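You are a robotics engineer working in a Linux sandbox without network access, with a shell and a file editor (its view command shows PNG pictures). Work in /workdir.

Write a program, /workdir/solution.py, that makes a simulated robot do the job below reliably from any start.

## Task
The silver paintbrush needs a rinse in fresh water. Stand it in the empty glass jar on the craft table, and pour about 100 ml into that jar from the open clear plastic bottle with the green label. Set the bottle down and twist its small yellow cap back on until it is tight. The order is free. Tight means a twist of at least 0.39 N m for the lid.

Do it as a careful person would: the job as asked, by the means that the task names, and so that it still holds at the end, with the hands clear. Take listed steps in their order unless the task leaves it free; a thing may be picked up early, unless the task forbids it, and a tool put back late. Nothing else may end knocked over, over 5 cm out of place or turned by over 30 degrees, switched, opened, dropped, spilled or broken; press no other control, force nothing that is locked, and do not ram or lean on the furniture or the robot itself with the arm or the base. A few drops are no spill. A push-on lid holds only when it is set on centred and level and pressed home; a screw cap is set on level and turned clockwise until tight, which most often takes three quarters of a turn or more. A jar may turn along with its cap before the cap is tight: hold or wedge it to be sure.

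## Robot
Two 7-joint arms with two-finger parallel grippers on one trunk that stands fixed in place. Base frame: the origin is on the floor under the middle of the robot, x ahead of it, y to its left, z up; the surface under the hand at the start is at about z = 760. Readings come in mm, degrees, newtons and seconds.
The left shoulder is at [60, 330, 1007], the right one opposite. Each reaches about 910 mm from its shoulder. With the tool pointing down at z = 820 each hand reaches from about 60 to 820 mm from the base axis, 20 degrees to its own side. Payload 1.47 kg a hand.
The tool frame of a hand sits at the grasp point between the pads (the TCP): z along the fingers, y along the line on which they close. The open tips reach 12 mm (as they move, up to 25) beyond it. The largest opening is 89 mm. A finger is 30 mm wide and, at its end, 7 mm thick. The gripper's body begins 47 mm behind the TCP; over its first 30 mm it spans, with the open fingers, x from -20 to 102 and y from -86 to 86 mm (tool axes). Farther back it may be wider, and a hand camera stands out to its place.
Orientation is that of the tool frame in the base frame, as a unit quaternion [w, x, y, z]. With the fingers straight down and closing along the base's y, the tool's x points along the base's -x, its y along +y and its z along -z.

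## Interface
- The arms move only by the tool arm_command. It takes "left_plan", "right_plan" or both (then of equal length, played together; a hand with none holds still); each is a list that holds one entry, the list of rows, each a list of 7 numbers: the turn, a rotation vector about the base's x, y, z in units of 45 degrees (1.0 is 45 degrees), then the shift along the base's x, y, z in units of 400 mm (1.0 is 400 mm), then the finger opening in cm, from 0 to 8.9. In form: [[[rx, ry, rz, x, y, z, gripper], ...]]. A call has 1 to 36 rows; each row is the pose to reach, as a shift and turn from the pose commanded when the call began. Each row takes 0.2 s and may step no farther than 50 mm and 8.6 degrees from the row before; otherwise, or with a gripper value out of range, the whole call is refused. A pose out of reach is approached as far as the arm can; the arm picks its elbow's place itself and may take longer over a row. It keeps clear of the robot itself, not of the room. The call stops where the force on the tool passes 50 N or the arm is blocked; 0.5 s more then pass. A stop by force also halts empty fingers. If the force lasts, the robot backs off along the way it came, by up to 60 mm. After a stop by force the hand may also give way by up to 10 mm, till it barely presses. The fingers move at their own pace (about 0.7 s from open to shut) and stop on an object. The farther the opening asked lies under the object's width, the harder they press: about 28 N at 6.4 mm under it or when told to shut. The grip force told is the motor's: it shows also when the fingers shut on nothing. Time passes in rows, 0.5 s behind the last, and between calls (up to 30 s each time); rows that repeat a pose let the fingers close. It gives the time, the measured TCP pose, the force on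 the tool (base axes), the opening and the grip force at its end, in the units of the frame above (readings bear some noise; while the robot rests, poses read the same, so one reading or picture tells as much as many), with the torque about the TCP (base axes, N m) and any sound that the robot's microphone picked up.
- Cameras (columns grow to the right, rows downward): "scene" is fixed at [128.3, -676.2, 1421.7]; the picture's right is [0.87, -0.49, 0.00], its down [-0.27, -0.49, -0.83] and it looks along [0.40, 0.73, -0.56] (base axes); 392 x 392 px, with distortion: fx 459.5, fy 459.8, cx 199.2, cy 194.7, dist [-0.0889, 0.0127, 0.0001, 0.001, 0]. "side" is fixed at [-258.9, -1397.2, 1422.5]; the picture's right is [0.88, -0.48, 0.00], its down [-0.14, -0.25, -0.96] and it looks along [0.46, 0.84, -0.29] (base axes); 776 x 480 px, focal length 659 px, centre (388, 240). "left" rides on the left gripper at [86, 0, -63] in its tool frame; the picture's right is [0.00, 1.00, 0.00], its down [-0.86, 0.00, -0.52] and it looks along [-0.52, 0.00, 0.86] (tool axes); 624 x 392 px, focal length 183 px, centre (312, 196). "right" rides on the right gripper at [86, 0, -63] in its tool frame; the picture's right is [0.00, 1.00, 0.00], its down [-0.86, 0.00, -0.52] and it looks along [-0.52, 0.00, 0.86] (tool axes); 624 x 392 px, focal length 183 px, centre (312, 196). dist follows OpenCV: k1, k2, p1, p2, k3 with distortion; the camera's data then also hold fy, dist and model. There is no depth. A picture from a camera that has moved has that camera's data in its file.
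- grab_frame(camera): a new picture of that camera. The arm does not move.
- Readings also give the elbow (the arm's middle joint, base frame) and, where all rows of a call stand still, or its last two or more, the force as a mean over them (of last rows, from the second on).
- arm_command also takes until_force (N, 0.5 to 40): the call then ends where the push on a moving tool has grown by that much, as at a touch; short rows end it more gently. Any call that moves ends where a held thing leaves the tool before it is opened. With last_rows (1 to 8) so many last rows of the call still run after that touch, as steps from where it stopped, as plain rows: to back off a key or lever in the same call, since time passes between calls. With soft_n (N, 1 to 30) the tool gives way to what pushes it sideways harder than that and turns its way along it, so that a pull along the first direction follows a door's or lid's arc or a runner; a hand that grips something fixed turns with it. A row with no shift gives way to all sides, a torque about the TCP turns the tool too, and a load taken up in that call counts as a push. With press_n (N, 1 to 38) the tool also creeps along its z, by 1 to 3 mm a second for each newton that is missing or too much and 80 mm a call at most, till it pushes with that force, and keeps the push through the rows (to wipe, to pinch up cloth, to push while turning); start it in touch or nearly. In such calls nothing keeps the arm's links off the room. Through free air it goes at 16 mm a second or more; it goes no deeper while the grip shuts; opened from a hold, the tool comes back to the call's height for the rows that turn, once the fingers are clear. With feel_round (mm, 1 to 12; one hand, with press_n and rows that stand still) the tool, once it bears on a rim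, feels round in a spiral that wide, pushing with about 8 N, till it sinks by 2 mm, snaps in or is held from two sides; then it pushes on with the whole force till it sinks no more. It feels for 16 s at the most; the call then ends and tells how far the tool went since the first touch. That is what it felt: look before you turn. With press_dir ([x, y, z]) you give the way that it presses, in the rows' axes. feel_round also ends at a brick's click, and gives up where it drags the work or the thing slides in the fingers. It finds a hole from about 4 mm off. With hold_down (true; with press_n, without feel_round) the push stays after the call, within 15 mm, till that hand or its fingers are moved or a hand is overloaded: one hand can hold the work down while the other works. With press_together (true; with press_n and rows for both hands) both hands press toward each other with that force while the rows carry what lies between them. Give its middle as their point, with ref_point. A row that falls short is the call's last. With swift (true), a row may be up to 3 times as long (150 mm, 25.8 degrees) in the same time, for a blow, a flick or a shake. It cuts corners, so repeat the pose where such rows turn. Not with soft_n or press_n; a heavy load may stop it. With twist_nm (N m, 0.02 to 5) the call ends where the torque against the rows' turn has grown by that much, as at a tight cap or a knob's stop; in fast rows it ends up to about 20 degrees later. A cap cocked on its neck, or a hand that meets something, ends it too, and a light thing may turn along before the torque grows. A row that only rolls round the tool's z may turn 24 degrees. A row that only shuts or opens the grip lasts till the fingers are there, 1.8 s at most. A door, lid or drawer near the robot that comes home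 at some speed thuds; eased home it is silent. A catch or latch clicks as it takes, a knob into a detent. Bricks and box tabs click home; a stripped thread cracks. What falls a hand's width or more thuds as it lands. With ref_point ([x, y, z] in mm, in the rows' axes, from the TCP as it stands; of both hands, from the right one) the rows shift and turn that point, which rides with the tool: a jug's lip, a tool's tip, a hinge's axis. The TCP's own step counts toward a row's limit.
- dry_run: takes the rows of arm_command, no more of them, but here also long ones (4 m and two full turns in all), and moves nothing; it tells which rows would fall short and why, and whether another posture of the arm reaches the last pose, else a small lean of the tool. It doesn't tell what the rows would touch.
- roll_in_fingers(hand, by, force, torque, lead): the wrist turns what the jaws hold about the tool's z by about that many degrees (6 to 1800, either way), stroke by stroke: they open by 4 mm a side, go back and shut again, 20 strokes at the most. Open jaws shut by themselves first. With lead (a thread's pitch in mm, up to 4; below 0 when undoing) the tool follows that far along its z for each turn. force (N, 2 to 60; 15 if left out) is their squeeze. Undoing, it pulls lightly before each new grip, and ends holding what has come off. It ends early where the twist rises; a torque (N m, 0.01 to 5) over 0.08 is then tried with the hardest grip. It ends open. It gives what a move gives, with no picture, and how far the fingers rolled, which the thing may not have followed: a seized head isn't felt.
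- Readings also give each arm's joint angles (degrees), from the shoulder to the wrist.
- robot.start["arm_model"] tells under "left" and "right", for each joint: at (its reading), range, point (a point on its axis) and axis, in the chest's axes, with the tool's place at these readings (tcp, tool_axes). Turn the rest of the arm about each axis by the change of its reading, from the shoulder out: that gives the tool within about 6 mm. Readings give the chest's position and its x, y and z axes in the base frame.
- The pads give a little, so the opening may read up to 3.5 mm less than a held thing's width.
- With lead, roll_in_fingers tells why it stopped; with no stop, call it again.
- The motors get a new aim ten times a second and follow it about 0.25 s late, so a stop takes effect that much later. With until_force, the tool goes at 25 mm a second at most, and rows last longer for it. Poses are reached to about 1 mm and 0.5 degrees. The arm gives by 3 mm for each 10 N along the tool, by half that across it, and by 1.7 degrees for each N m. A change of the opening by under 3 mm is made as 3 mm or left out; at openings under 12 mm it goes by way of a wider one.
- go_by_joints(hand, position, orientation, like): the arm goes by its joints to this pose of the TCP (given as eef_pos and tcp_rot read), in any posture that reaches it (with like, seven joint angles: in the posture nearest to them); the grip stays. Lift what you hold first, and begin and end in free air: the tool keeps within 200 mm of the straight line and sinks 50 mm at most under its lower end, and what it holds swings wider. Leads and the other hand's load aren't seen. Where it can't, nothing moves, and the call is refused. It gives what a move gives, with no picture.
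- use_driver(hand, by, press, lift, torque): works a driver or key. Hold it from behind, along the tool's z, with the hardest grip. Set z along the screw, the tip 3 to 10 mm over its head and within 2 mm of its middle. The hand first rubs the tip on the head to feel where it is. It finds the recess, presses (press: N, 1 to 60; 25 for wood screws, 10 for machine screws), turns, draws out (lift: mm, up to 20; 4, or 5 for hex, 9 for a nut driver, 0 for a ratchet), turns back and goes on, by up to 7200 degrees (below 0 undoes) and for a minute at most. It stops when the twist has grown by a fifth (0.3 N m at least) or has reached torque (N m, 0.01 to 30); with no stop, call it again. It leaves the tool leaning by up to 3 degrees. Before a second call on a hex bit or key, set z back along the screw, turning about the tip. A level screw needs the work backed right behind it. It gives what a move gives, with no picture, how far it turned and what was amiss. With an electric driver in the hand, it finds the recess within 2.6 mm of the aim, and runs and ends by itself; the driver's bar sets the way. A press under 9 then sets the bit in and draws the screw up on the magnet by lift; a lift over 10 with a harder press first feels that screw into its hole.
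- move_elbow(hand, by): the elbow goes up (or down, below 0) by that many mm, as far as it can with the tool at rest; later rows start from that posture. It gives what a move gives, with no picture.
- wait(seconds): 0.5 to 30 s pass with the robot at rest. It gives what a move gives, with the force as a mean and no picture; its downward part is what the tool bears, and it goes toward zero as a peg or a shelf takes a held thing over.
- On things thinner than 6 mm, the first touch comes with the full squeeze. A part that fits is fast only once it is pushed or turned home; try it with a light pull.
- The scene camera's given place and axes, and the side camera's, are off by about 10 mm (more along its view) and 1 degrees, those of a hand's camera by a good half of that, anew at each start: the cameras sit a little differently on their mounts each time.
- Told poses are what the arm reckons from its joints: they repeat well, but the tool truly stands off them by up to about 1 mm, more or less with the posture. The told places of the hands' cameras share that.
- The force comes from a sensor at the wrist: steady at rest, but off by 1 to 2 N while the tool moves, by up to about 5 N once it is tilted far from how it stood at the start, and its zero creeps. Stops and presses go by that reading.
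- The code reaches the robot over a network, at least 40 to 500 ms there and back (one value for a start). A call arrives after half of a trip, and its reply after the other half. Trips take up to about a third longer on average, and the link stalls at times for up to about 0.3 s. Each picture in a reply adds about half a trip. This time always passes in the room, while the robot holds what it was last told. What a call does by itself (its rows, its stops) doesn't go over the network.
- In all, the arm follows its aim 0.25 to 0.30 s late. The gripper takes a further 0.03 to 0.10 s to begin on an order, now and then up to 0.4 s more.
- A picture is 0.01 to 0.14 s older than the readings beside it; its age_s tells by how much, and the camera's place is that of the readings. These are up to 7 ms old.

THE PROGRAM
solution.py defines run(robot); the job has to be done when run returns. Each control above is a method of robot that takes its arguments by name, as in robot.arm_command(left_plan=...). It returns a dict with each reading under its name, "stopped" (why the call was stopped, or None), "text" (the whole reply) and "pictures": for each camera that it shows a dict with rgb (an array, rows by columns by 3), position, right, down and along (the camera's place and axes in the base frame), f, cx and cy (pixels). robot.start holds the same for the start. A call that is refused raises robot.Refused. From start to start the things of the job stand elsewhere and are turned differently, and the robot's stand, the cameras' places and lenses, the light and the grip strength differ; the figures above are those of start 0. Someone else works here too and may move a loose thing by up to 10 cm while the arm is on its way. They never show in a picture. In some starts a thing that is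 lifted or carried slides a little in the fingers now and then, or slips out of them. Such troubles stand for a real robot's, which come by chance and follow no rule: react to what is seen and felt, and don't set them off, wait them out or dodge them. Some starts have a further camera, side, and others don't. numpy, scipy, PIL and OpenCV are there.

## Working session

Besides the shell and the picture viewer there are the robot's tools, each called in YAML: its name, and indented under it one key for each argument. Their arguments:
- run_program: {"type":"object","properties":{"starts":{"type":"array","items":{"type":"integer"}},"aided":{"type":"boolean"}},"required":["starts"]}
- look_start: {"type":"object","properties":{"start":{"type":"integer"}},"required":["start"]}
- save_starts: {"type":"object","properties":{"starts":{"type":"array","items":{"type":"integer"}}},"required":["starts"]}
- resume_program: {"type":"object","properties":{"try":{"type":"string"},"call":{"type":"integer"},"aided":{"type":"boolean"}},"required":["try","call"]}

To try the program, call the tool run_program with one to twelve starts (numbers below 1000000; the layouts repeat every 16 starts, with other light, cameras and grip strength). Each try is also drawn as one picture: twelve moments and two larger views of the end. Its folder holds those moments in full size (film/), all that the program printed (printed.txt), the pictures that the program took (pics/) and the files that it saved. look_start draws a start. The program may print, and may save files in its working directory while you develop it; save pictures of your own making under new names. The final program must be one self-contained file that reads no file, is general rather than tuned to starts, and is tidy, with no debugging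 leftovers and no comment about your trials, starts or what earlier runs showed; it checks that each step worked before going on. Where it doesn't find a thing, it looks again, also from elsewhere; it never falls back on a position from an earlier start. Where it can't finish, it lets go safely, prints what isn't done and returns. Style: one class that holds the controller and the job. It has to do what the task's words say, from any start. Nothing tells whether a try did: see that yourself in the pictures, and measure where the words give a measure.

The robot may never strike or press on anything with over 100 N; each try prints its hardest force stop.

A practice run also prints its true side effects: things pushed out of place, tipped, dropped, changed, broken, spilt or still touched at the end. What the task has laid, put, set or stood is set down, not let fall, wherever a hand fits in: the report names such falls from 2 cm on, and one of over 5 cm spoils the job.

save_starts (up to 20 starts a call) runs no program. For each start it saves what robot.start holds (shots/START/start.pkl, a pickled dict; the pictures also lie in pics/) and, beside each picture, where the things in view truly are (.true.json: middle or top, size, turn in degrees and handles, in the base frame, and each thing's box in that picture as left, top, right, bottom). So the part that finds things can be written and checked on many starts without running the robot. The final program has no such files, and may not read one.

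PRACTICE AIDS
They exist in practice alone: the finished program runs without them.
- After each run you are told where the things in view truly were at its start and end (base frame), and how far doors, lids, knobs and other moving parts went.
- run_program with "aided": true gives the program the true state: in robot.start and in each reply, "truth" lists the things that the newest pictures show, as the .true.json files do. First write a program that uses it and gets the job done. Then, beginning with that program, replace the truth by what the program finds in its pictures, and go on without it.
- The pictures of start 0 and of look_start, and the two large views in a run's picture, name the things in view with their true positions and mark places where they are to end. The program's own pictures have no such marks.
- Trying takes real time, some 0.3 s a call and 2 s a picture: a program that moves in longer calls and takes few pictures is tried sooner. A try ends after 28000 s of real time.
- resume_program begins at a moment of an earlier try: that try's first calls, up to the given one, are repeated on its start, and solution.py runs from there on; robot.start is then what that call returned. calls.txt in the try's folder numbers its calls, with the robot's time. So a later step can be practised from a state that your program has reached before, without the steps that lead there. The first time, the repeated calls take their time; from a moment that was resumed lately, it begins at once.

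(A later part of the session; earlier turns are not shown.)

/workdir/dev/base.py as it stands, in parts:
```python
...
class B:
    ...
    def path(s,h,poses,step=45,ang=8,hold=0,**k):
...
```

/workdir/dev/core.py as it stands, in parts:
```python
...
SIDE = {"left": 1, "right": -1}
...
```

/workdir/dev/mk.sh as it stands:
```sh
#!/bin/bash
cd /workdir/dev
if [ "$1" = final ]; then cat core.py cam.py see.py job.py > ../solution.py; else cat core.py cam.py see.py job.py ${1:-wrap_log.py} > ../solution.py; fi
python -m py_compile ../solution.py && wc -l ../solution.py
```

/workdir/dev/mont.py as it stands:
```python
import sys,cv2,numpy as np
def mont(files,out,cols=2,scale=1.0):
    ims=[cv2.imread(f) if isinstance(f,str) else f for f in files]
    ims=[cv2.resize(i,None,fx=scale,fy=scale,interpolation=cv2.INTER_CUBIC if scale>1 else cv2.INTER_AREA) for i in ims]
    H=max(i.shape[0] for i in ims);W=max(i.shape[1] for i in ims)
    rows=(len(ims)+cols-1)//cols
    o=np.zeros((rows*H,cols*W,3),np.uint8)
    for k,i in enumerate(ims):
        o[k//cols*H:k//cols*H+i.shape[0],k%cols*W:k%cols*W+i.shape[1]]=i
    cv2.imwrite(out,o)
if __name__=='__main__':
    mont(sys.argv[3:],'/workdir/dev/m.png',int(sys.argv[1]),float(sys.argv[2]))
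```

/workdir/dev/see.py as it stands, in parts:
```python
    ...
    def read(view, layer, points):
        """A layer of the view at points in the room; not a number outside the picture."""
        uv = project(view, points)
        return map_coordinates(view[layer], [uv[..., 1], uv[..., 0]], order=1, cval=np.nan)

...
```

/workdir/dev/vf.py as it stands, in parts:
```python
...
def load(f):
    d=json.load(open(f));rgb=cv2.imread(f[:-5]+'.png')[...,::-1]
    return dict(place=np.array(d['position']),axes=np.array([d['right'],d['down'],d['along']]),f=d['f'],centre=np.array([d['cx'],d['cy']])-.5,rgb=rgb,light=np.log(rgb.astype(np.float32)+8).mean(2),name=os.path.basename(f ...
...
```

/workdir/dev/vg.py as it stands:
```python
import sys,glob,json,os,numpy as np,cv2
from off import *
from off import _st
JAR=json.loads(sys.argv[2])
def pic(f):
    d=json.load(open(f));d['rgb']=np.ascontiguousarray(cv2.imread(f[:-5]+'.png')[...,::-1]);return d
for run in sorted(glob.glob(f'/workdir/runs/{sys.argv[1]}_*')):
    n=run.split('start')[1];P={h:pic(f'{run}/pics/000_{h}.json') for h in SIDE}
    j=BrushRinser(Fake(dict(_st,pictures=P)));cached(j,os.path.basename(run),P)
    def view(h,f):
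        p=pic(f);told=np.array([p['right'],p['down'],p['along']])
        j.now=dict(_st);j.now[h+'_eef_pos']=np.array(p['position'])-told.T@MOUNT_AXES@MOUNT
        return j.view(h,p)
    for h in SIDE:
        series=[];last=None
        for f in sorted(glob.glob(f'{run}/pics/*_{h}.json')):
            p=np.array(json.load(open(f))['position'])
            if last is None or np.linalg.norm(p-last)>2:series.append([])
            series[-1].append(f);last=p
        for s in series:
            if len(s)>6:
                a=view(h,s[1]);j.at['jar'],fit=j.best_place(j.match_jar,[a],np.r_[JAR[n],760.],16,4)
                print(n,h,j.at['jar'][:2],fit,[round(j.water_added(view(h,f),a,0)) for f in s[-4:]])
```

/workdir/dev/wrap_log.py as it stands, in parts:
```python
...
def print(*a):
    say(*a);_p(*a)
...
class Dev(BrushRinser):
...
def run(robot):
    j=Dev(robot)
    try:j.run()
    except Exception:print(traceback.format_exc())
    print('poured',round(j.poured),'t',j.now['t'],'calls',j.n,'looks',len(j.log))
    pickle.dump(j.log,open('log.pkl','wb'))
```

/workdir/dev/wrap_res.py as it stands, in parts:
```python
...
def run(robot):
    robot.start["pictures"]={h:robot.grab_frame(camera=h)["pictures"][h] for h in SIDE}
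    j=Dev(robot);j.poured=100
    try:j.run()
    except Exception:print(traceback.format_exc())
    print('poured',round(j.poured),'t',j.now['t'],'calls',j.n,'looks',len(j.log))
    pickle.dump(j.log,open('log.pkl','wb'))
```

```bash
cd /workdir/dev; python - <<'E'
s=open('wrap_log.py').read()
s=s.replace("    j=Dev(robot)\n",'''    robot.start["pictures"]={h:robot.grab_frame(camera=h)["pictures"][h] for h in SIDE}
    j=Dev(robot);j.poured=100;j.capped=True;j.close_bottle=lambda:None
''')
open('wrap_br.py','w').write(s)
E
./mk.sh wrap_br.py
```

```text
1405 ../solution.py
```

resume_program:
  try: "040_start439"
  call: 223

```text
start 439: the program ran to its end; ended at 620 s after 60 calls; force stops 0; side effects: none; picture: runs/041_start439/film.png
truly, at the start (base frame, mm): round paintbrush middle [676.0, -2.0, 777.0], turned 90.0 degrees; rinse jar top [350.0, -198.0, 765.0], turned 133.0 degrees; water bottle middle [424.0, -17.0, 866.0], turned 94.0 degrees; rinsing jar middle [350.0, -198.0, 810.0], turned 133.0 degrees; lid middle [400.0, 120.0, 766.0], turned -90.0 degrees; ochre paint pan middle [567.0, 278.0, 773.0], turned -60.0 degrees; rust paint pan middle [594.0, 230.0, 774.0], turned -60.0 degrees; sepia paint pan middle [621.0, 183.0, 774.0], turned -60.0 degrees; black paint pan middle [648.0, 135.0, 774.0], turned -60.0 degrees; cobalt paint pan middle [604.0, 299.0, 773.0], turned -60.0 degrees; violet paint pan middle [631.0, 251.0, 774.0], turned -60.0 degrees
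truly, at the end (base frame, mm): round paintbrush middle [314.0, -289.0, 852.0], turned 140.0 degrees; rinse jar top [295.0, -277.0, 765.0], turned 136.0 degrees; water bottle middle [421.0, -22.0, 866.0], turned 105.0 degrees; rinsing jar middle [295.0, -277.0, 810.0], turned 136.0 degrees; lid middle [421.0, -22.0, 970.0], turned 15.0 degrees
! stand_brush 14 498.3 the brush is not seen where it was ['take', 'confirm']
poured 100 t 620.4 calls 58 looks 12
```

```bash
cd /workdir/dev; awk '/STEP stand_brush/{f=1} f' ../runs/041_start439/out.txt | grep -E "LOOK|fit|!|stopped|STEP" | cut -c1-130; python - <<'E'
import pickle,cv2,numpy as np
from mont import mont
L=pickle.load(open('/workdir/runs/041_start439/log.pkl','rb'));ims=[]
for i in (3,4,5,6,len(L)-1):
    im=np.ascontiguousarray(L[i]['pic']['rgb'][...,::-1]);im=cv2.resize(im,None,fx=.8,fy=.8,interpolation=cv2.INTER_AREA);cv2.putText(im,f"{i} {L[i]['tag']}",(4,16),0,0.55,(0,0,255),2);ims.append(im)
mont(ims,'m.png',3,1)
E
```

```text
== STEP stand_brush 467.4
   LOOK 2 left survey<find
     fit brush [ 380.2 -232.6  762. ] [-55.7  82.6   8.7] [91.]
   LOOK 3 right confirm<take
     fit brush [ 338.9 -177.3  762. ] [-65.9  74.7   8.7] [72.1]
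! stand_brush 14 498.3 the brush is not seen where it was ['take', 'confirm']
== STEP stand_brush 506.2
   LOOK 4 right survey<find
     fit brush [ 376.3 -233.1  762. ] [-57.8  81.1   8.7] [90.5]
   LOOK 5 left confirm<take
     fit brush [256.4 -70.5 762. ] [ 59.  -80.3   8.7] [95.8]
     fit brush [256.4 -70.5 762. ] [ 57.6 -76.7  28.4] [-0.  96.3]
   LOOK 6 left confirm<take
     fit brush [255.3 -74.8 762. ] [ 62.4 -77.7   8.7] [94.8]
     fit brush [255.3 -74.9 762. ] [ 62.6 -78.    0. ] [ 0.  73.3 93.8]
   LOOK 7 right confirm<watch_jar
     fit jar [ 294.7 -274.9] [76.] err 
   LOOK 8 right confirm<watch_jar
     fit jar [ 295.6 -273.3] [81.] err 
   LOOK 9 right confirm<stand_brush
     fit jar [ 295.7 -272.9] [80.] err 
   LOOK 10 right confirm<stand_brush
     fit jar [ 295.3 -273.6] [74.] err 
   LOOK 11 right confirm<stand_brush
     fit jar [ 294.6 -273.5] [74.] err 
```

View /workdir/dev/m.png

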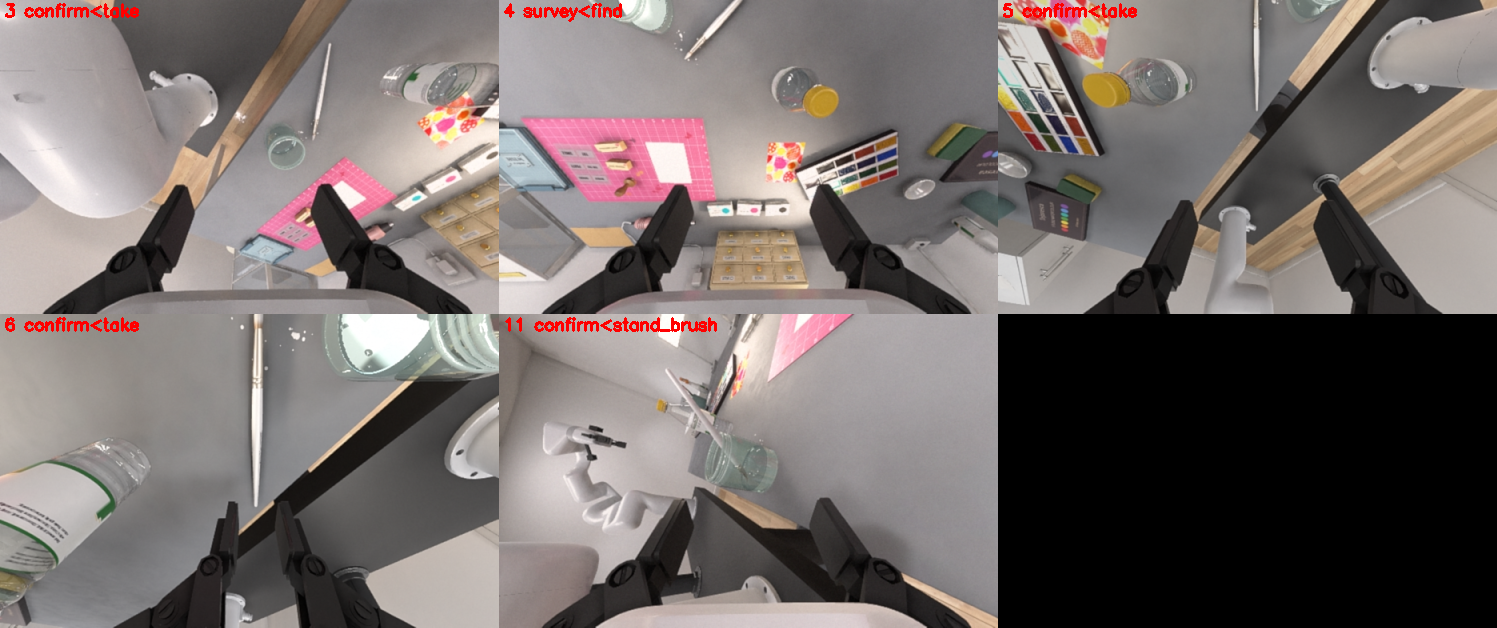

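```bash
cd /workdir/dev; python vg.py 040 '{"439":[300,-284],"440":[359,-322],"441":[257,-64],"442":[367,-314],"443":[321,46],"444":[430,-322],"445":[334,-322],"446":[318,-420],"447":[327,72],"448":[324,-156],"449":[341,-227],"450":[322,-28]}' | awk '{print $1,$(NF-1),$NF}' | tr '\n' ';'; echo; mkdir -p bak41; cp core.py cam.py see.py job.py bak41/; ./mk.sh final; awk 'length>110' ../solution.py; grep -cE "open\(|pickle|truth|debug" ../solution.py; tail -22 ../solution.py
```

```text
439 100, 108];440 92, 100];441 97, 97];442 96, 97];443 94, 94];444 94, 100];445 94, 96];446 97, 104];447 95, 95];448 106, 95];449 90, 95];450 96, 96];
1333 ../solution.py
0

    def run(self):
        views = []
        for hand in SIDE:
            picture = self.robot.start["pictures"][hand]
            self.calibrate(hand, picture)
            views.append(self.view(hand, picture))
        for name in ("jar", "bottle", "cap"):
            self.locate(name, views, False)
        for hand in SIDE:
            self.note_exit(hand, OPEN, [self.aim[hand]])
        self.withdraw_all()
        for step, goal in ((self.pour, "pouring 100 ml into the jar"),
                           (self.close_bottle, "screwing the cap on"),
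                           (self.stand_brush, "standing the brush in the jar")):
            trouble = self.attempt(step)
            if trouble:
                print(f"Not done: {goal} ({trouble}).")


def run(robot):
    BrushRinser(robot).run()
```

run_program:
  starts: [451,452,453,454,455,456,457,458,459,460,461,462]

```text
start 451: the program ran to its end; ended at 454 s after 240 calls; force stops 0; side effects: water bottle/cap is still touched; picture: runs/042_start451/film.png
truly, at the start (base frame, mm): round paintbrush middle [626.0, -51.0, 777.0], turned 90.0 degrees; rinse jar top [400.0, -385.0, 765.0], turned 172.0 degrees; water bottle middle [221.0, -104.0, 866.0], turned -107.0 degrees; rinsing jar middle [400.0, -385.0, 810.0], turned 172.0 degrees; lid middle [350.0, 70.0, 766.0], turned -90.0 degrees; black paint pan middle [598.0, 85.0, 774.0], turned -60.0 degrees
truly, at the end (base frame, mm): round paintbrush middle [406.0, -407.0, 852.0], turned 100.0 degrees; rinse jar top [400.0, -385.0, 765.0], turned 172.0 degrees; water bottle middle [220.0, -102.0, 866.0], turned -119.0 degrees; rinsing jar middle [400.0, -385.0, 810.0], turned 172.0 degrees; sponge middle [515.0, 420.0, 776.0]; happy birthday stamp middle [525.0, -520.0, 774.0], turned -86.0 degrees
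Not done: screwing the cap on (the cap is nowhere to be seen).

start 452: the program ran to its end; ended at 362 s after 192 calls; force stops 0; side effects: none; picture: runs/042_start452/film.png
truly, at the start (base frame, mm): round paintbrush middle [676.0, -52.0, 777.0], turned 90.0 degrees; rinse jar top [306.0, -317.0, 765.0], turned 71.0 degrees; water bottle middle [379.0, -12.0, 866.0], turned -51.0 degrees; rinsing jar middle [306.0, -317.0, 810.0], turned 71.0 degrees; lid middle [400.0, 70.0, 766.0], turned -90.0 degrees
truly, at the end (base frame, mm): round paintbrush middle [288.0, -323.0, 851.0], turned 19.0 degrees; rinse jar top [310.0, -316.0, 765.0], turned 71.0 degrees; water bottle middle [379.0, -14.0, 866.0], turned -48.0 degrees; rinsing jar middle [310.0, -316.0, 810.0], turned 71.0 degrees; lid middle [379.0, -14.0, 970.0], turned 4.0 degrees

start 453: the program ran to its end; ended at 558 s after 270 calls; force stops 0; side effects: none; picture: runs/042_start453/film.png
truly, at the start (base frame, mm): round paintbrush middle [626.0, -51.0, 777.0], turned 90.0 degrees; rinse jar top [357.0, -420.0, 765.0], turned -53.0 degrees; water bottle middle [231.0, 78.0, 866.0], turned -74.0 degrees; rinsing jar middle [357.0, -420.0, 810.0], turned -53.0 degrees; lid middle [350.0, 70.0, 766.0], turned -90.0 degrees
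truly, at the end (base frame, mm): round paintbrush middle [280.0, -364.0, 851.0], turned -23.0 degrees; rinse jar top [302.0, -374.0, 765.0], turned -50.0 degrees; water bottle middle [229.0, 79.0, 866.0], turned -75.0 degrees; rinsing jar middle [302.0, -374.0, 810.0], turned -50.0 degrees; lid middle [229.0, 79.0, 970.0], turned 7.0 degrees; sponge middle [515.0, 420.0, 776.0]; happy birthday stamp middle [525.0, -520.0, 774.0], turned -86.0 degrees
truly, parts that move: stamp press lid turns from 0 (shut) to 178 (open) degrees: -0.2 at the start, -0.2 to -0.2 on the way, -0.2 at the end

start 454: the program ran to its end; ended at 392 s after 195 calls; force stops 0; side effects: none; picture: runs/042_start454/film.png
truly, at the start (base frame, mm): round paintbrush middle [626.0, -52.0, 777.0], turned 90.0 degrees; rinse jar top [264.0, -340.0, 765.0], turned 90.0 degrees; water bottle middle [263.0, 13.0, 866.0], turned -48.0 degrees; rinsing jar middle [264.0, -340.0, 810.0], turned 90.0 degrees; lid middle [350.0, 70.0, 766.0], turned -90.0 degrees; blank card middle [595.0, -385.0, 762.0], turned -92.0 degrees
truly, at the end (base frame, mm): round paintbrush middle [260.0, -319.0, 852.0], turned -81.0 degrees; rinse jar top [264.0, -342.0, 765.0], turned 90.0 degrees; water bottle middle [263.0, 14.0, 866.0], turned -47.0 degrees; rinsing jar middle [264.0, -342.0, 810.0], turned 90.0 degrees; sponge middle [515.0, 420.0, 776.0]; happy birthday stamp middle [525.0, -520.0, 774.0], turned -86.0 degrees; lid middle [263.0, 14.0, 970.0], turned 3.0 degrees

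start 455: the program ran to its end; ended at 393 s after 188 calls; force stops 0; side effects: none; picture: runs/042_start455/film.png
truly, at the start (base frame, mm): round paintbrush middle [676.0, -2.0, 777.0], turned 90.0 degrees; rinse jar top [350.0, -198.0, 765.0], turned 133.0 degrees; water bottle middle [424.0, -17.0, 866.0], turned 94.0 degrees; rinsing jar middle [350.0, -198.0, 810.0], turned 133.0 degrees; lid middle [400.0, 120.0, 766.0], turned -90.0 degrees
truly, at the end (base frame, mm): round paintbrush middle [331.0, -207.0, 852.0], turned 21.0 degrees; rinse jar top [352.0, -197.0, 765.0], turned 134.0 degrees; water bottle middle [423.0, -19.0, 866.0], turned 95.0 degrees; rinsing jar middle [352.0, -197.0, 810.0], turned 134.0 degrees

start 456: the program ran to its end; ended at 390 s after 202 calls; force stops 0; side effects: none; picture: runs/042_start456/film.png
truly, at the start (base frame, mm): round paintbrush middle [626.0, 48.0, 777.0], turned 90.0 degrees; rinse jar top [359.0, -322.0, 765.0], turned 80.0 degrees; water bottle middle [396.0, 290.0, 866.0], turned -25.0 degrees; rinsing jar middle [359.0, -322.0, 810.0], turned 80.0 degrees; lid middle [350.0, 170.0, 766.0], turned -90.0 degrees; ochre paint pan middle [517.0, 328.0, 773.0], turned -60.0 degrees; rust paint pan middle [544.0, 280.0, 774.0], turned -60.0 degrees; sepia paint pan middle [571.0, 233.0, 774.0], turned -60.0 degrees
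truly, at the end (base frame, mm): round paintbrush middle [351.0, -300.0, 852.0], turned -80.0 degrees; rinse jar top [359.0, -323.0, 765.0], turned 80.0 degrees; water bottle middle [395.0, 291.0, 866.0], turned -24.0 degrees; rinsing jar middle [359.0, -323.0, 810.0], turned 80.0 degrees; lid middle [395.0, 291.0, 970.0], turned 3.0 degrees; happy birthday stamp middle [525.0, -420.0, 774.0], turned -86.0 degrees; sponge middle [515.0, 520.0, 776.0]; ochre paint pan middle [517.0, 328.0, 773.0], turned -60.0 degrees
truly, parts that move: stamp press lid turns from 0 (shut) to 178 (open) degrees: -0.2 at the start, -0.2 to -0.2 on the way, -0.2 at the end

start 457: the program ran to its end; ended at 383 s after 191 calls; force stops 0; side effects: none; picture: runs/042_start457/film.png
truly, at the start (base frame, mm): round paintbrush middle [626.0, 48.0, 777.0], turned 90.0 degrees; rinse jar top [257.0, -64.0, 765.0], turned -158.0 degrees; water bottle middle [555.0, -40.0, 866.0], turned 97.0 degrees; rinsing jar middle [257.0, -64.0, 810.0], turned -158.0 degrees; lid middle [350.0, 170.0, 766.0], turned -90.0 degrees; rust paint pan middle [544.0, 280.0, 774.0], turned -60.0 degrees; ochre paint pan middle [517.0, 328.0, 773.0], turned -60.0 degrees; sepia paint pan middle [571.0, 233.0, 774.0], turned -60.0 degrees; black paint pan middle [598.0, 185.0, 774.0], turned -60.0 degrees
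truly, at the end (base frame, mm): round paintbrush middle [238.0, -78.0, 852.0], turned 41.0 degrees; rinse jar top [257.0, -64.0, 765.0], turned -158.0 degrees; water bottle middle [556.0, -47.0, 866.0], turned 105.0 degrees; rinsing jar middle [257.0, -64.0, 810.0], turned -158.0 degrees; happy birthday stamp middle [525.0, -420.0, 774.0], turned -86.0 degrees; sponge middle [515.0, 520.0, 776.0]; ochre paint pan middle [517.0, 328.0, 773.0], turned -60.0 degrees

start 458: the program ran to its end; ended at 429 s after 186 calls; force stops 0; side effects: none; picture: runs/042_start458/film.png
truly, at the start (base frame, mm): round paintbrush middle [626.0, 48.0, 777.0], turned 90.0 degrees; rinse jar top [367.0, -314.0, 765.0], turned 159.0 degrees; water bottle middle [241.0, -31.0, 866.0], turned 141.0 degrees; rinsing jar middle [367.0, -314.0, 810.0], turned 159.0 degrees; lid middle [350.0, 170.0, 766.0], turned -90.0 degrees; balloon card middle [596.0, 62.0, 760.0], turned -90.0 degrees; black paint pan middle [598.0, 185.0, 774.0], turned -60.0 degrees; sepia paint pan middle [571.0, 233.0, 774.0], turned -60.0 degrees; white paint pan middle [626.0, 137.0, 774.0], turned -60.0 degrees; rust paint pan middle [544.0, 280.0, 774.0], turned -60.0 degrees; indigo paint pan middle [635.0, 206.0, 774.0], turned -60.0 degrees; ochre paint pan middle [517.0, 328.0, 773.0], turned -60.0 degrees; navy paint pan middle [608.0, 253.0, 774.0], turned -60.0 degrees; purple paint pan middle [662.0, 158.0, 774.0], turned -60.0 degrees; violet paint pan middle [581.0, 301.0, 774.0], turned -60.0 degrees
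truly, at the end (base frame, mm): round paintbrush middle [363.0, -291.0, 852.0], turned -80.0 degrees; rinse jar top [367.0, -314.0, 765.0], turned 159.0 degrees; water bottle middle [241.0, -31.0, 866.0], turned 142.0 degrees; rinsing jar middle [367.0, -314.0, 810.0], turned 159.0 degrees; happy birthday stamp middle [525.0, -420.0, 774.0], turned -86.0 degrees; lid middle [241.0, -31.0, 970.0], turned 2.0 degrees; sponge middle [515.0, 520.0, 776.0]; ochre paint pan middle [517.0, 328.0, 773.0], turned -60.0 degrees

start 459: the program ran to its end; ended at 461 s after 223 calls; force stops 0; side effects: none; picture: runs/042_start459/film.png
truly, at the start (base frame, mm): round paintbrush middle [676.0, -2.0, 777.0], turned 90.0 degrees; rinse jar top [321.0, 46.0, 765.0], turned -3.0 degrees; water bottle middle [550.0, -83.0, 866.0], turned 16.0 degrees; rinsing jar middle [321.0, 46.0, 810.0], turned -3.0 degrees; lid middle [400.0, 120.0, 766.0], turned -90.0 degrees; ochre paint pan middle [567.0, 278.0, 773.0], turned -60.0 degrees; rust paint pan middle [594.0, 230.0, 774.0], turned -60.0 degrees; sepia paint pan middle [621.0, 183.0, 774.0], turned -60.0 degrees; cobalt paint pan middle [604.0, 299.0, 773.0], turned -60.0 degrees
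truly, at the end (base frame, mm): round paintbrush middle [327.0, -39.0, 852.0], turned 159.0 degrees; rinse jar top [306.0, -29.0, 765.0], turned -1.0 degrees; water bottle middle [550.0, -82.0, 866.0], turned 16.0 degrees; rinsing jar middle [306.0, -29.0, 810.0], turned -1.0 degrees

start 460: the program ran to its end; ended at 422 s after 192 calls; force stops 0; side effects: none; picture: runs/042_start460/film.png
truly, at the start (base frame, mm): round paintbrush middle [676.0, 48.0, 777.0], turned 90.0 degrees; rinse jar top [430.0, -322.0, 765.0], turned 2.0 degrees; water bottle middle [521.0, -70.0, 866.0], turned 153.0 degrees; rinsing jar middle [430.0, -322.0, 810.0], turned 2.0 degrees; lid middle [400.0, 170.0, 766.0], turned -90.0 degrees; happy birthday stamp middle [575.0, -420.0, 774.0], turned -86.0 degrees; blank card middle [645.0, -285.0, 762.0], turned -92.0 degrees; thank you stamp middle [635.0, -425.0, 774.0], turned -96.0 degrees
truly, at the end (base frame, mm): round paintbrush middle [436.0, -345.0, 852.0], turned 99.0 degrees; rinse jar top [430.0, -322.0, 765.0], turned 2.0 degrees; water bottle middle [520.0, -71.0, 866.0], turned 152.0 degrees; rinsing jar middle [430.0, -322.0, 810.0], turned 2.0 degrees; lid middle [520.0, -71.0, 970.0], turned 3.0 degrees
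truly, parts that move: stamp press lid turns from 0 (shut) to 178 (open) degrees: -0.2 at the start, -0.2 to -0.2 on the way, -0.2 at the end

start 461: the program ran to its end; ended at 579 s after 249 calls; force stops 0; side effects: none; picture: runs/042_start461/film.png
truly, at the start (base frame, mm): round paintbrush middle [676.0, -51.0, 777.0], turned 90.0 degrees; rinse jar top [334.0, -322.0, 765.0], turned -14.0 degrees; water bottle middle [298.0, -31.0, 866.0], turned 85.0 degrees; rinsing jar middle [334.0, -322.0, 810.0], turned -14.0 degrees; happy birthday stamp middle [575.0, -520.0, 774.0], turned -86.0 degrees; blank card middle [645.0, -385.0, 762.0], turned -92.0 degrees; lid middle [400.0, 70.0, 766.0], turned -90.0 degrees; thank you stamp middle [635.0, -525.0, 774.0], turned -96.0 degrees; pink craft mat middle [655.0, -494.0, 761.0], turned -90.0 degrees
truly, at the end (base frame, mm): round paintbrush middle [316.0, -330.0, 852.0], turned 20.0 degrees; rinse jar top [337.0, -321.0, 765.0], turned -13.0 degrees; water bottle middle [286.0, -35.0, 866.0], turned 89.0 degrees; rinsing jar middle [337.0, -321.0, 810.0], turned -13.0 degrees; lid middle [286.0, -35.0, 970.0], turned 7.0 degrees

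start 462: the program ran to its end; ended at 415 s after 191 calls; force stops 0; side effects: none; picture: runs/042_start462/film.png
truly, at the start (base frame, mm): round paintbrush middle [626.0, -51.0, 777.0], turned 90.0 degrees; rinse jar top [320.0, -340.0, 765.0], turned -84.0 degrees; water bottle middle [328.0, 3.0, 866.0], turned -76.0 degrees; rinsing jar middle [320.0, -340.0, 810.0], turned -84.0 degrees; lid middle [350.0, 70.0, 766.0], turned -90.0 degrees
truly, at the end (base frame, mm): round paintbrush middle [317.0, -319.0, 852.0], turned -82.0 degrees; rinse jar top [321.0, -342.0, 765.0], turned -84.0 degrees; water bottle middle [320.0, 7.0, 866.0], turned -75.0 degrees; rinsing jar middle [321.0, -342.0, 810.0], turned -84.0 degrees; sponge middle [515.0, 420.0, 776.0]; happy birthday stamp middle [525.0, -520.0, 774.0], turned -86.0 degrees; lid middle [320.0, 7.0, 970.0], turned -1.0 degrees
truly, parts that move: stamp press lid turns from 0 (shut) to 178 (open) degrees: -0.2 at the start, -0.2 to -0.2 on the way, -0.2 at the end
```

View /workdir/runs/042_start451/film.png

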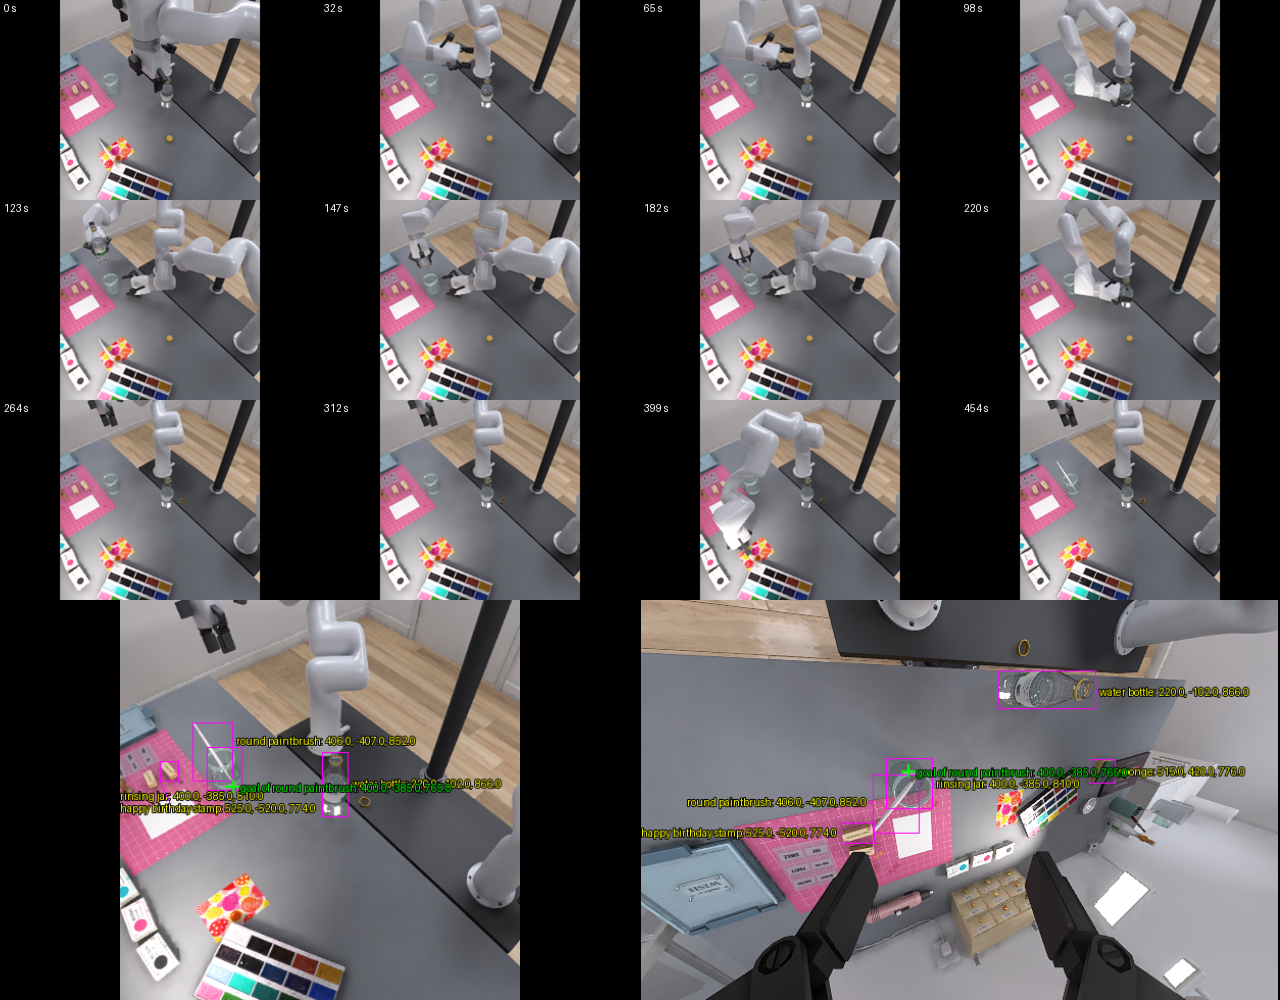

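```bash
cd /workdir/dev; awk '$1>85 && $1<150 {printf "%s:%s:%s ", $1,$2,substr($4,1,2)}' ../runs/042_start451/calls.txt; python - <<'E'
import glob,os,cv2,json
from mont import mont
ims=[]
F=[f for f in sorted(glob.glob('/workdir/runs/042_start451/pics/*.png')) if f[-8:-4] in('left','ight')]
print();print([os.path.basename(f)[:5] for f in F])
for f in F:
    k,h=os.path.basename(f)[:-4].split('_')
    if 105<int(k)<172:
        im=cv2.resize(cv2.imread(f),None,fx=.6,fy=.6,interpolation=cv2.INTER_AREA);cv2.putText(im,f'{k} {h}',(4,16),0,0.55,(0,0,255),2);ims.append(im)
mont(ims[:16],'m.png',4,1)
E
```

```text
86:177.0:gr 87:178.5:ar 88:178.8:gr 89:180.3:ar 90:180.7:gr 91:182.1:ar 92:182.5:gr 93:183.9:ar 94:184.2:gr 95:185.7:ar 96:185.9:gr 97:189.6:ar 98:189.9:gr 99:192.0:ar 100:193.0:ar 101:196.2:ar 102:199.8:go 103:200.2:dr 104:201.2:ar 105:208.2:ar 106:209.3:ar 107:217.3:ar 108:220.0:ar 109:221.2:ar 110:222.7:ar 111:226.3:ar 112:226.6:gr 113:229.1:go 114:229.4:dr 115:230.4:ar 116:236.1:go 117:236.4:dr 118:236.7:gr 119:239.1:ar 120:248.7:ar 121:248.9:gr 122:252.0:ar 123:253.4:ar 124:254.5:ar 125:256.6:ar 126:258.1:ar 127:259.5:ar 128:261.5:ar 129:263.7:go 130:264.0:dr 131:265.4:ar 132:267.6:go 133:267.9:dr 134:268.2:gr 135:270.6:go 136:271.0:dr 137:273.7:go 138:274.1:dr 139:274.3:gr 140:277.1:go 141:277.4:dr 142:279.4:go 143:279.8:dr 144:280.1:gr 145:282.7:go 146:283.0:dr 147:286.2:go 148:286.6:dr 149:286.9:gr 
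['000_l', '000_r', '016_r', '020_r', '025_r', '032_r', '039_r', '043_r', '048_r', '051_r', '055_l', '058_l', '066_r', '071_l', '073_l', '075_l', '078_l', '080_l', '082_l', '085_l', '087_l', '089_l', '092_l', '094_l', '096_l', '098_l', '101_l', '103_l', '105_l', '107_l', '109_l', '112_l', '114_l', '116_l', '118_l', '135_r', '142_l', '146_l', '160_l', '165_r', '171_l', '176_r', '181_l', '187_r', '192_r', '197_l', '203_r', '208_l', '214_l', '219_l', '224_r', '229_r', '235_l', '241_r', '245_r', '255_l', '258_l', '260_l', '263_l', '269_l']
```

View /workdir/dev/m.png

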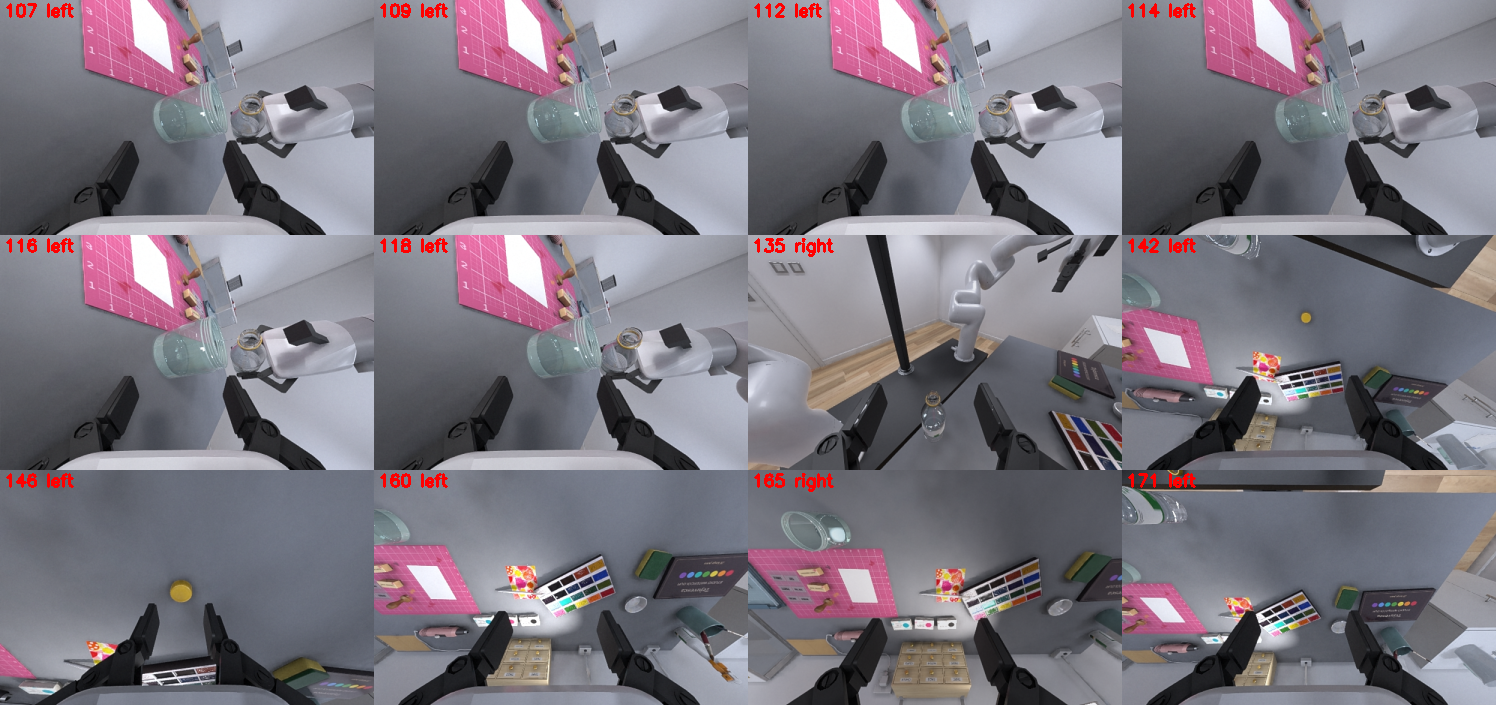

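```bash
cd /workdir; ls; ls dev | head -100; ls runs | tail -5; wc -l solution.py; md5sum solution.py; ls runs/042*
```

```text
__pycache__
dev
pics
runs
shots
solution.py
start0
a.txt
a0.txt
a1.txt
b.txt
b0.txt
b1.txt
bak35
bak38
bak40
bak41
base.py
bd
bd.py
be.pkl
be.py
bf.py
bg.py
bias.pkl
bias.py
bias0.py
bm.py
bm2.py
bm3.py
bm4.py
bq.py
bq2.py
br.py
br2.py
br3.py
bs.py
bs2.py
c.txt
c128.py
cal
cam.py
cand.py
capt.py
cfit.py
cfit2.py
co.py
co2.py
colt.py
colt2.py
core.py
cpd.py
cr.py
cv.py
cv2_.py
cz.py
e.png
e.py
ev1.py
ev2.py
ev3.py
ev4.py
ev4_0.npy
ev4_1.npy
ev5.py
fa.py
fb.py
fc.py
fd.py
fing.pkl
fing.py
fing2.py
fl.py
fv.py
j.txt
job.py
kin.py
lab.py
lie.py
lv.py
lv2.py
lv3.py
lv4.py
m.png
m1.png
maps.py
mc.py
mk.sh
mont.py
mv.py
off.py
old
pe.py
q.py
rect.py
rights.png
rp.py
scenes.png
see.py
shf.py
shf2.py
show.py
sit.py
sit2.py
sit3.py
sl.py
sl2.py
042_start458
042_start459
042_start460
042_start461
042_start462
1333 solution.py
ba7414a696badcc933d379c7df6bd928  solution.py
runs/042_start451:
calls.txt
film
film.png
pics
printed.txt
solution.py

runs/042_start452:
calls.txt
film
film.png
pics
printed.txt
solution.py

runs/042_start453:
calls.txt
film
film.png
pics
printed.txt
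solution.py

runs/042_start454:
calls.txt
film
film.png
pics
printed.txt
solution.py

runs/042_start455:
calls.txt
film
film.png
pics
printed.txt
solution.py

runs/042_start456:
calls.txt
film
film.png
pics
printed.txt
solution.py

runs/042_start457:
calls.txt
film
film.png
pics
printed.txt
solution.py

runs/042_start458:
calls.txt
film
film.png
pics
printed.txt
solution.py

runs/042_start459:
calls.txt
film
film.png
pics
printed.txt
solution.py

runs/042_start460:
calls.txt
film
film.png
pics
printed.txt
solution.py

runs/042_start461:
calls.txt
film
film.png
pics
printed.txt
solution.py

runs/042_start462:
calls.txt
film
film.png
pics
printed.txt
solution.py
```

```bash
cd /workdir/dev; cat vg.py; echo ------; cat vf.py; echo ------; cat ve.py; echo -----; cat vh.py
```

```text
import sys,glob,json,os,numpy as np,cv2
from off import *
from off import _st
JAR=json.loads(sys.argv[2])
def pic(f):
    d=json.load(open(f));d['rgb']=np.ascontiguousarray(cv2.imread(f[:-5]+'.png')[...,::-1]);return d
for run in sorted(glob.glob(f'/workdir/runs/{sys.argv[1]}_*')):
    n=run.split('start')[1];P={h:pic(f'{run}/pics/000_{h}.json') for h in SIDE}
    j=BrushRinser(Fake(dict(_st,pictures=P)));cached(j,os.path.basename(run),P)
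    def view(h,f):
        p=pic(f);told=np.array([p['right'],p['down'],p['along']])
        j.now=dict(_st);j.now[h+'_eef_pos']=np.array(p['position'])-told.T@MOUNT_AXES@MOUNT
        return j.view(h,p)
    for h in SIDE:
        series=[];last=None
        for f in sorted(glob.glob(f'{run}/pics/*_{h}.json')):
            p=np.array(json.load(open(f))['position'])
            if last is None or np.linalg.norm(p-last)>2:series.append([])
            series[-1].append(f);last=p
        for s in series:
            if len(s)>6:
                a=view(h,s[1]);j.at['jar'],fit=j.best_place(j.match_jar,[a],np.r_[JAR[n],760.],16,4)
                print(n,h,j.at['jar'][:2],fit,[round(j.water_added(view(h,f),a,0)) for f in s[-4:]])
------
# water level of runs of the final build, from the saved pictures alone
import sys,glob,json,os,numpy as np,cv2
from off import *
JAR=json.loads(sys.argv[2]);ims=[]
def load(f):
    d=json.load(open(f));rgb=cv2.imread(f[:-5]+'.png')[...,::-1]
    return dict(place=np.array(d['position']),axes=np.array([d['right'],d['down'],d['along']]),f=d['f'],centre=np.array([d['cx'],d['cy']])-.5,rgb=rgb,light=np.log(rgb.astype(np.float32)+8).mean(2),name=os.path.basename(f)[:-5])
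for run in sorted(glob.glob(f'/workdir/runs/{sys.argv[1]}_*')):
    n=run.split('start')[1];series=[]
    for h in SIDE:
        last=None
        for f in sorted(glob.glob(f'{run}/pics/*_{h}.json')):
            p=np.array(json.load(open(f))['position'])
            if last is None or np.linalg.norm(p-last)>2:series.append([])
            series[-1].append(f);last=p
    series=sorted(s for s in series if len(s)>6)
    for s in series:
        a,b=load(s[1]),load(s[-1]);c=np.r_[JAR[n],760.]
        t=b['place']-c;right=unit(np.cross(UP,t));toward=unit(t*[1,1,0])
        d=cv2.cvtColor(np.clip(110+(b['light']-a['light']-np.median(b['light']-a['light']))*300,0,255).astype(np.uint8),8)
        # plane through the near wall: 4 px to the mm, ticks 5 mm (25 ml) apart
        im=plane(b,c+39.5*toward,right,-UP,(-36,36),(-55,20),2.9,d)
        for z in range(-15,51,5):
            y=int((55-z)*2.9);cv2.line(im,(98,y),(110 if z%20 else 118,y),(0,0,255),1)
        cv2.putText(im,f"{n} {a['name'][:3]}-{b['name'][:3]}",(2,12),0,0.45,(0,255,255),1);ims.append(im)
mont(ims,'m.png',6,1)
------
import sys,glob,cv2
from mont import mont
ims=[]
for run in sorted(glob.glob(f'/workdir/runs/{sys.argv[1]}_*')):
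    im=cv2.imread(sorted(glob.glob(run+'/film/11_*'))[0]);print(im.shape,end='')
    s=420/im.shape[1];im=cv2.resize(im,None,fx=s,fy=s,interpolation=cv2.INTER_AREA)
    cv2.putText(im,run[-3:],(4,16),0,0.6,(0,0,255),2);ims.append(im)
mont(ims,'e.png',4,1)
-----
import sys,glob,json,os,numpy as np,cv2
from off import *
from off import _st
from scipy.spatial.transform import Rotation
def pic(f):
    d=json.load(open(f));d['rgb']=np.ascontiguousarray(cv2.imread(f[:-5]+'.png')[...,::-1]);return d
ims=[]
for run in sorted(glob.glob(f'/workdir/runs/{sys.argv[1]}_*')):
    n=run.split('start')[1];P={h:pic(f'{run}/pics/000_{h}.json') for h in SIDE}
    j=BrushRinser(Fake(dict(_st,pictures=P)));cached(j,os.path.basename(run),P)
    C=[l.split() for l in open(run+'/calls.txt')];w=[int(c[0]) for c in C if c[3]=='wait'][0];r=[int(c[0]) for c in C if c[3]=='roll_in_fingers'][0];out=[]
    for f in sorted(glob.glob(f'{run}/pics/*.json')):
        k,h=os.path.basename(f)[:-5].split('_')
        if h not in SIDE or not 0<int(k)<w:continue
        p=pic(f);told=np.array([p['right'],p['down'],p['along']]);tool=told.T@MOUNT_AXES
        j.now=dict(_st);j.now[h+'_eef_pos']=np.array(p['position'])-tool@MOUNT;j.now[h+'_tcp_rot']=Rotation.from_matrix(tool).as_quat(scalar_first=True)
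        c,fit=j.match_collar(j.view(h,p),h);s=fit[c[:,0]<-MOST_CREEP].max()
        if s>0.3 and p['position'][2]<1125:
            out.append((k,h,round(float(s),2)));im=cv2.resize(cv2.imread(f[:-5]+'.png'),None,fx=.5,fy=.5,interpolation=cv2.INTER_AREA);cv2.putText(im,f'{n} {k}',(4,16),0,0.6,(0,0,255),2);ims.append(im)
    print(n,'calls to pour',w,'pour to twist',r-w,'after twist',len(C)-r,'collar slid:',out)
if ims:mont(ims,'m.png',4,1)
```

```bash
cd /workdir/dev; J='{"451":[400,-385],"452":[306,-317],"453":[302,-374],"454":[264,-340],"455":[350,-198],"456":[359,-322],"457":[257,-64],"458":[367,-314],"459":[306,-29],"460":[430,-322],"461":[334,-322],"462":[320,-340]}'; time python vg.py 042 "$J"; python vf.py 042 "$J"; cp m.png m1.png; python ve.py 042
```

```text
451 left [ 399.87 -385.93] [0.59] [68, 87, 94, 98]
452 right [ 304.93 -317.13] [0.75] [82, 87, 96, 98]
453 left [ 296.53 -376.27] [0.62] [87, 94, 100, 101]
454 left [ 262.13 -340.93] [0.74] [85, 91, 96, 100]
455 right [ 346.27 -194.13] [0.71] [76, 87, 95, 105]
456 left [ 358.87 -323.47] [0.66] [87, 91, 95, 106]
457 right [250.87 -66.27] [0.7] [85, 87, 98, 97]
458 left [ 369.53 -315.87] [0.69] [85, 92, 101, 104]
459 left [309.87 -31.4 ] [0.72] [88, 88, 96, 96]
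460 left [ 431.2  -323.87] [0.62] [80, 92, 94, 105]
461 right [ 333.07 -320.8 ] [0.79] [80, 90, 97, 104]
462 left [ 320.4 -342.4] [0.65] [82, 86, 97, 104]
(400, 640, 3)(400, 640, 3)(400, 640, 3)(400, 640, 3)(400, 640, 3)(400, 640, 3)(400, 640, 3)(400, 640, 3)(400, 640, 3)(400, 640, 3)(400, 640, 3)(400, 640, 3)
real	0m10.706s
user	0m9.487s
sys	0m0.896s
```

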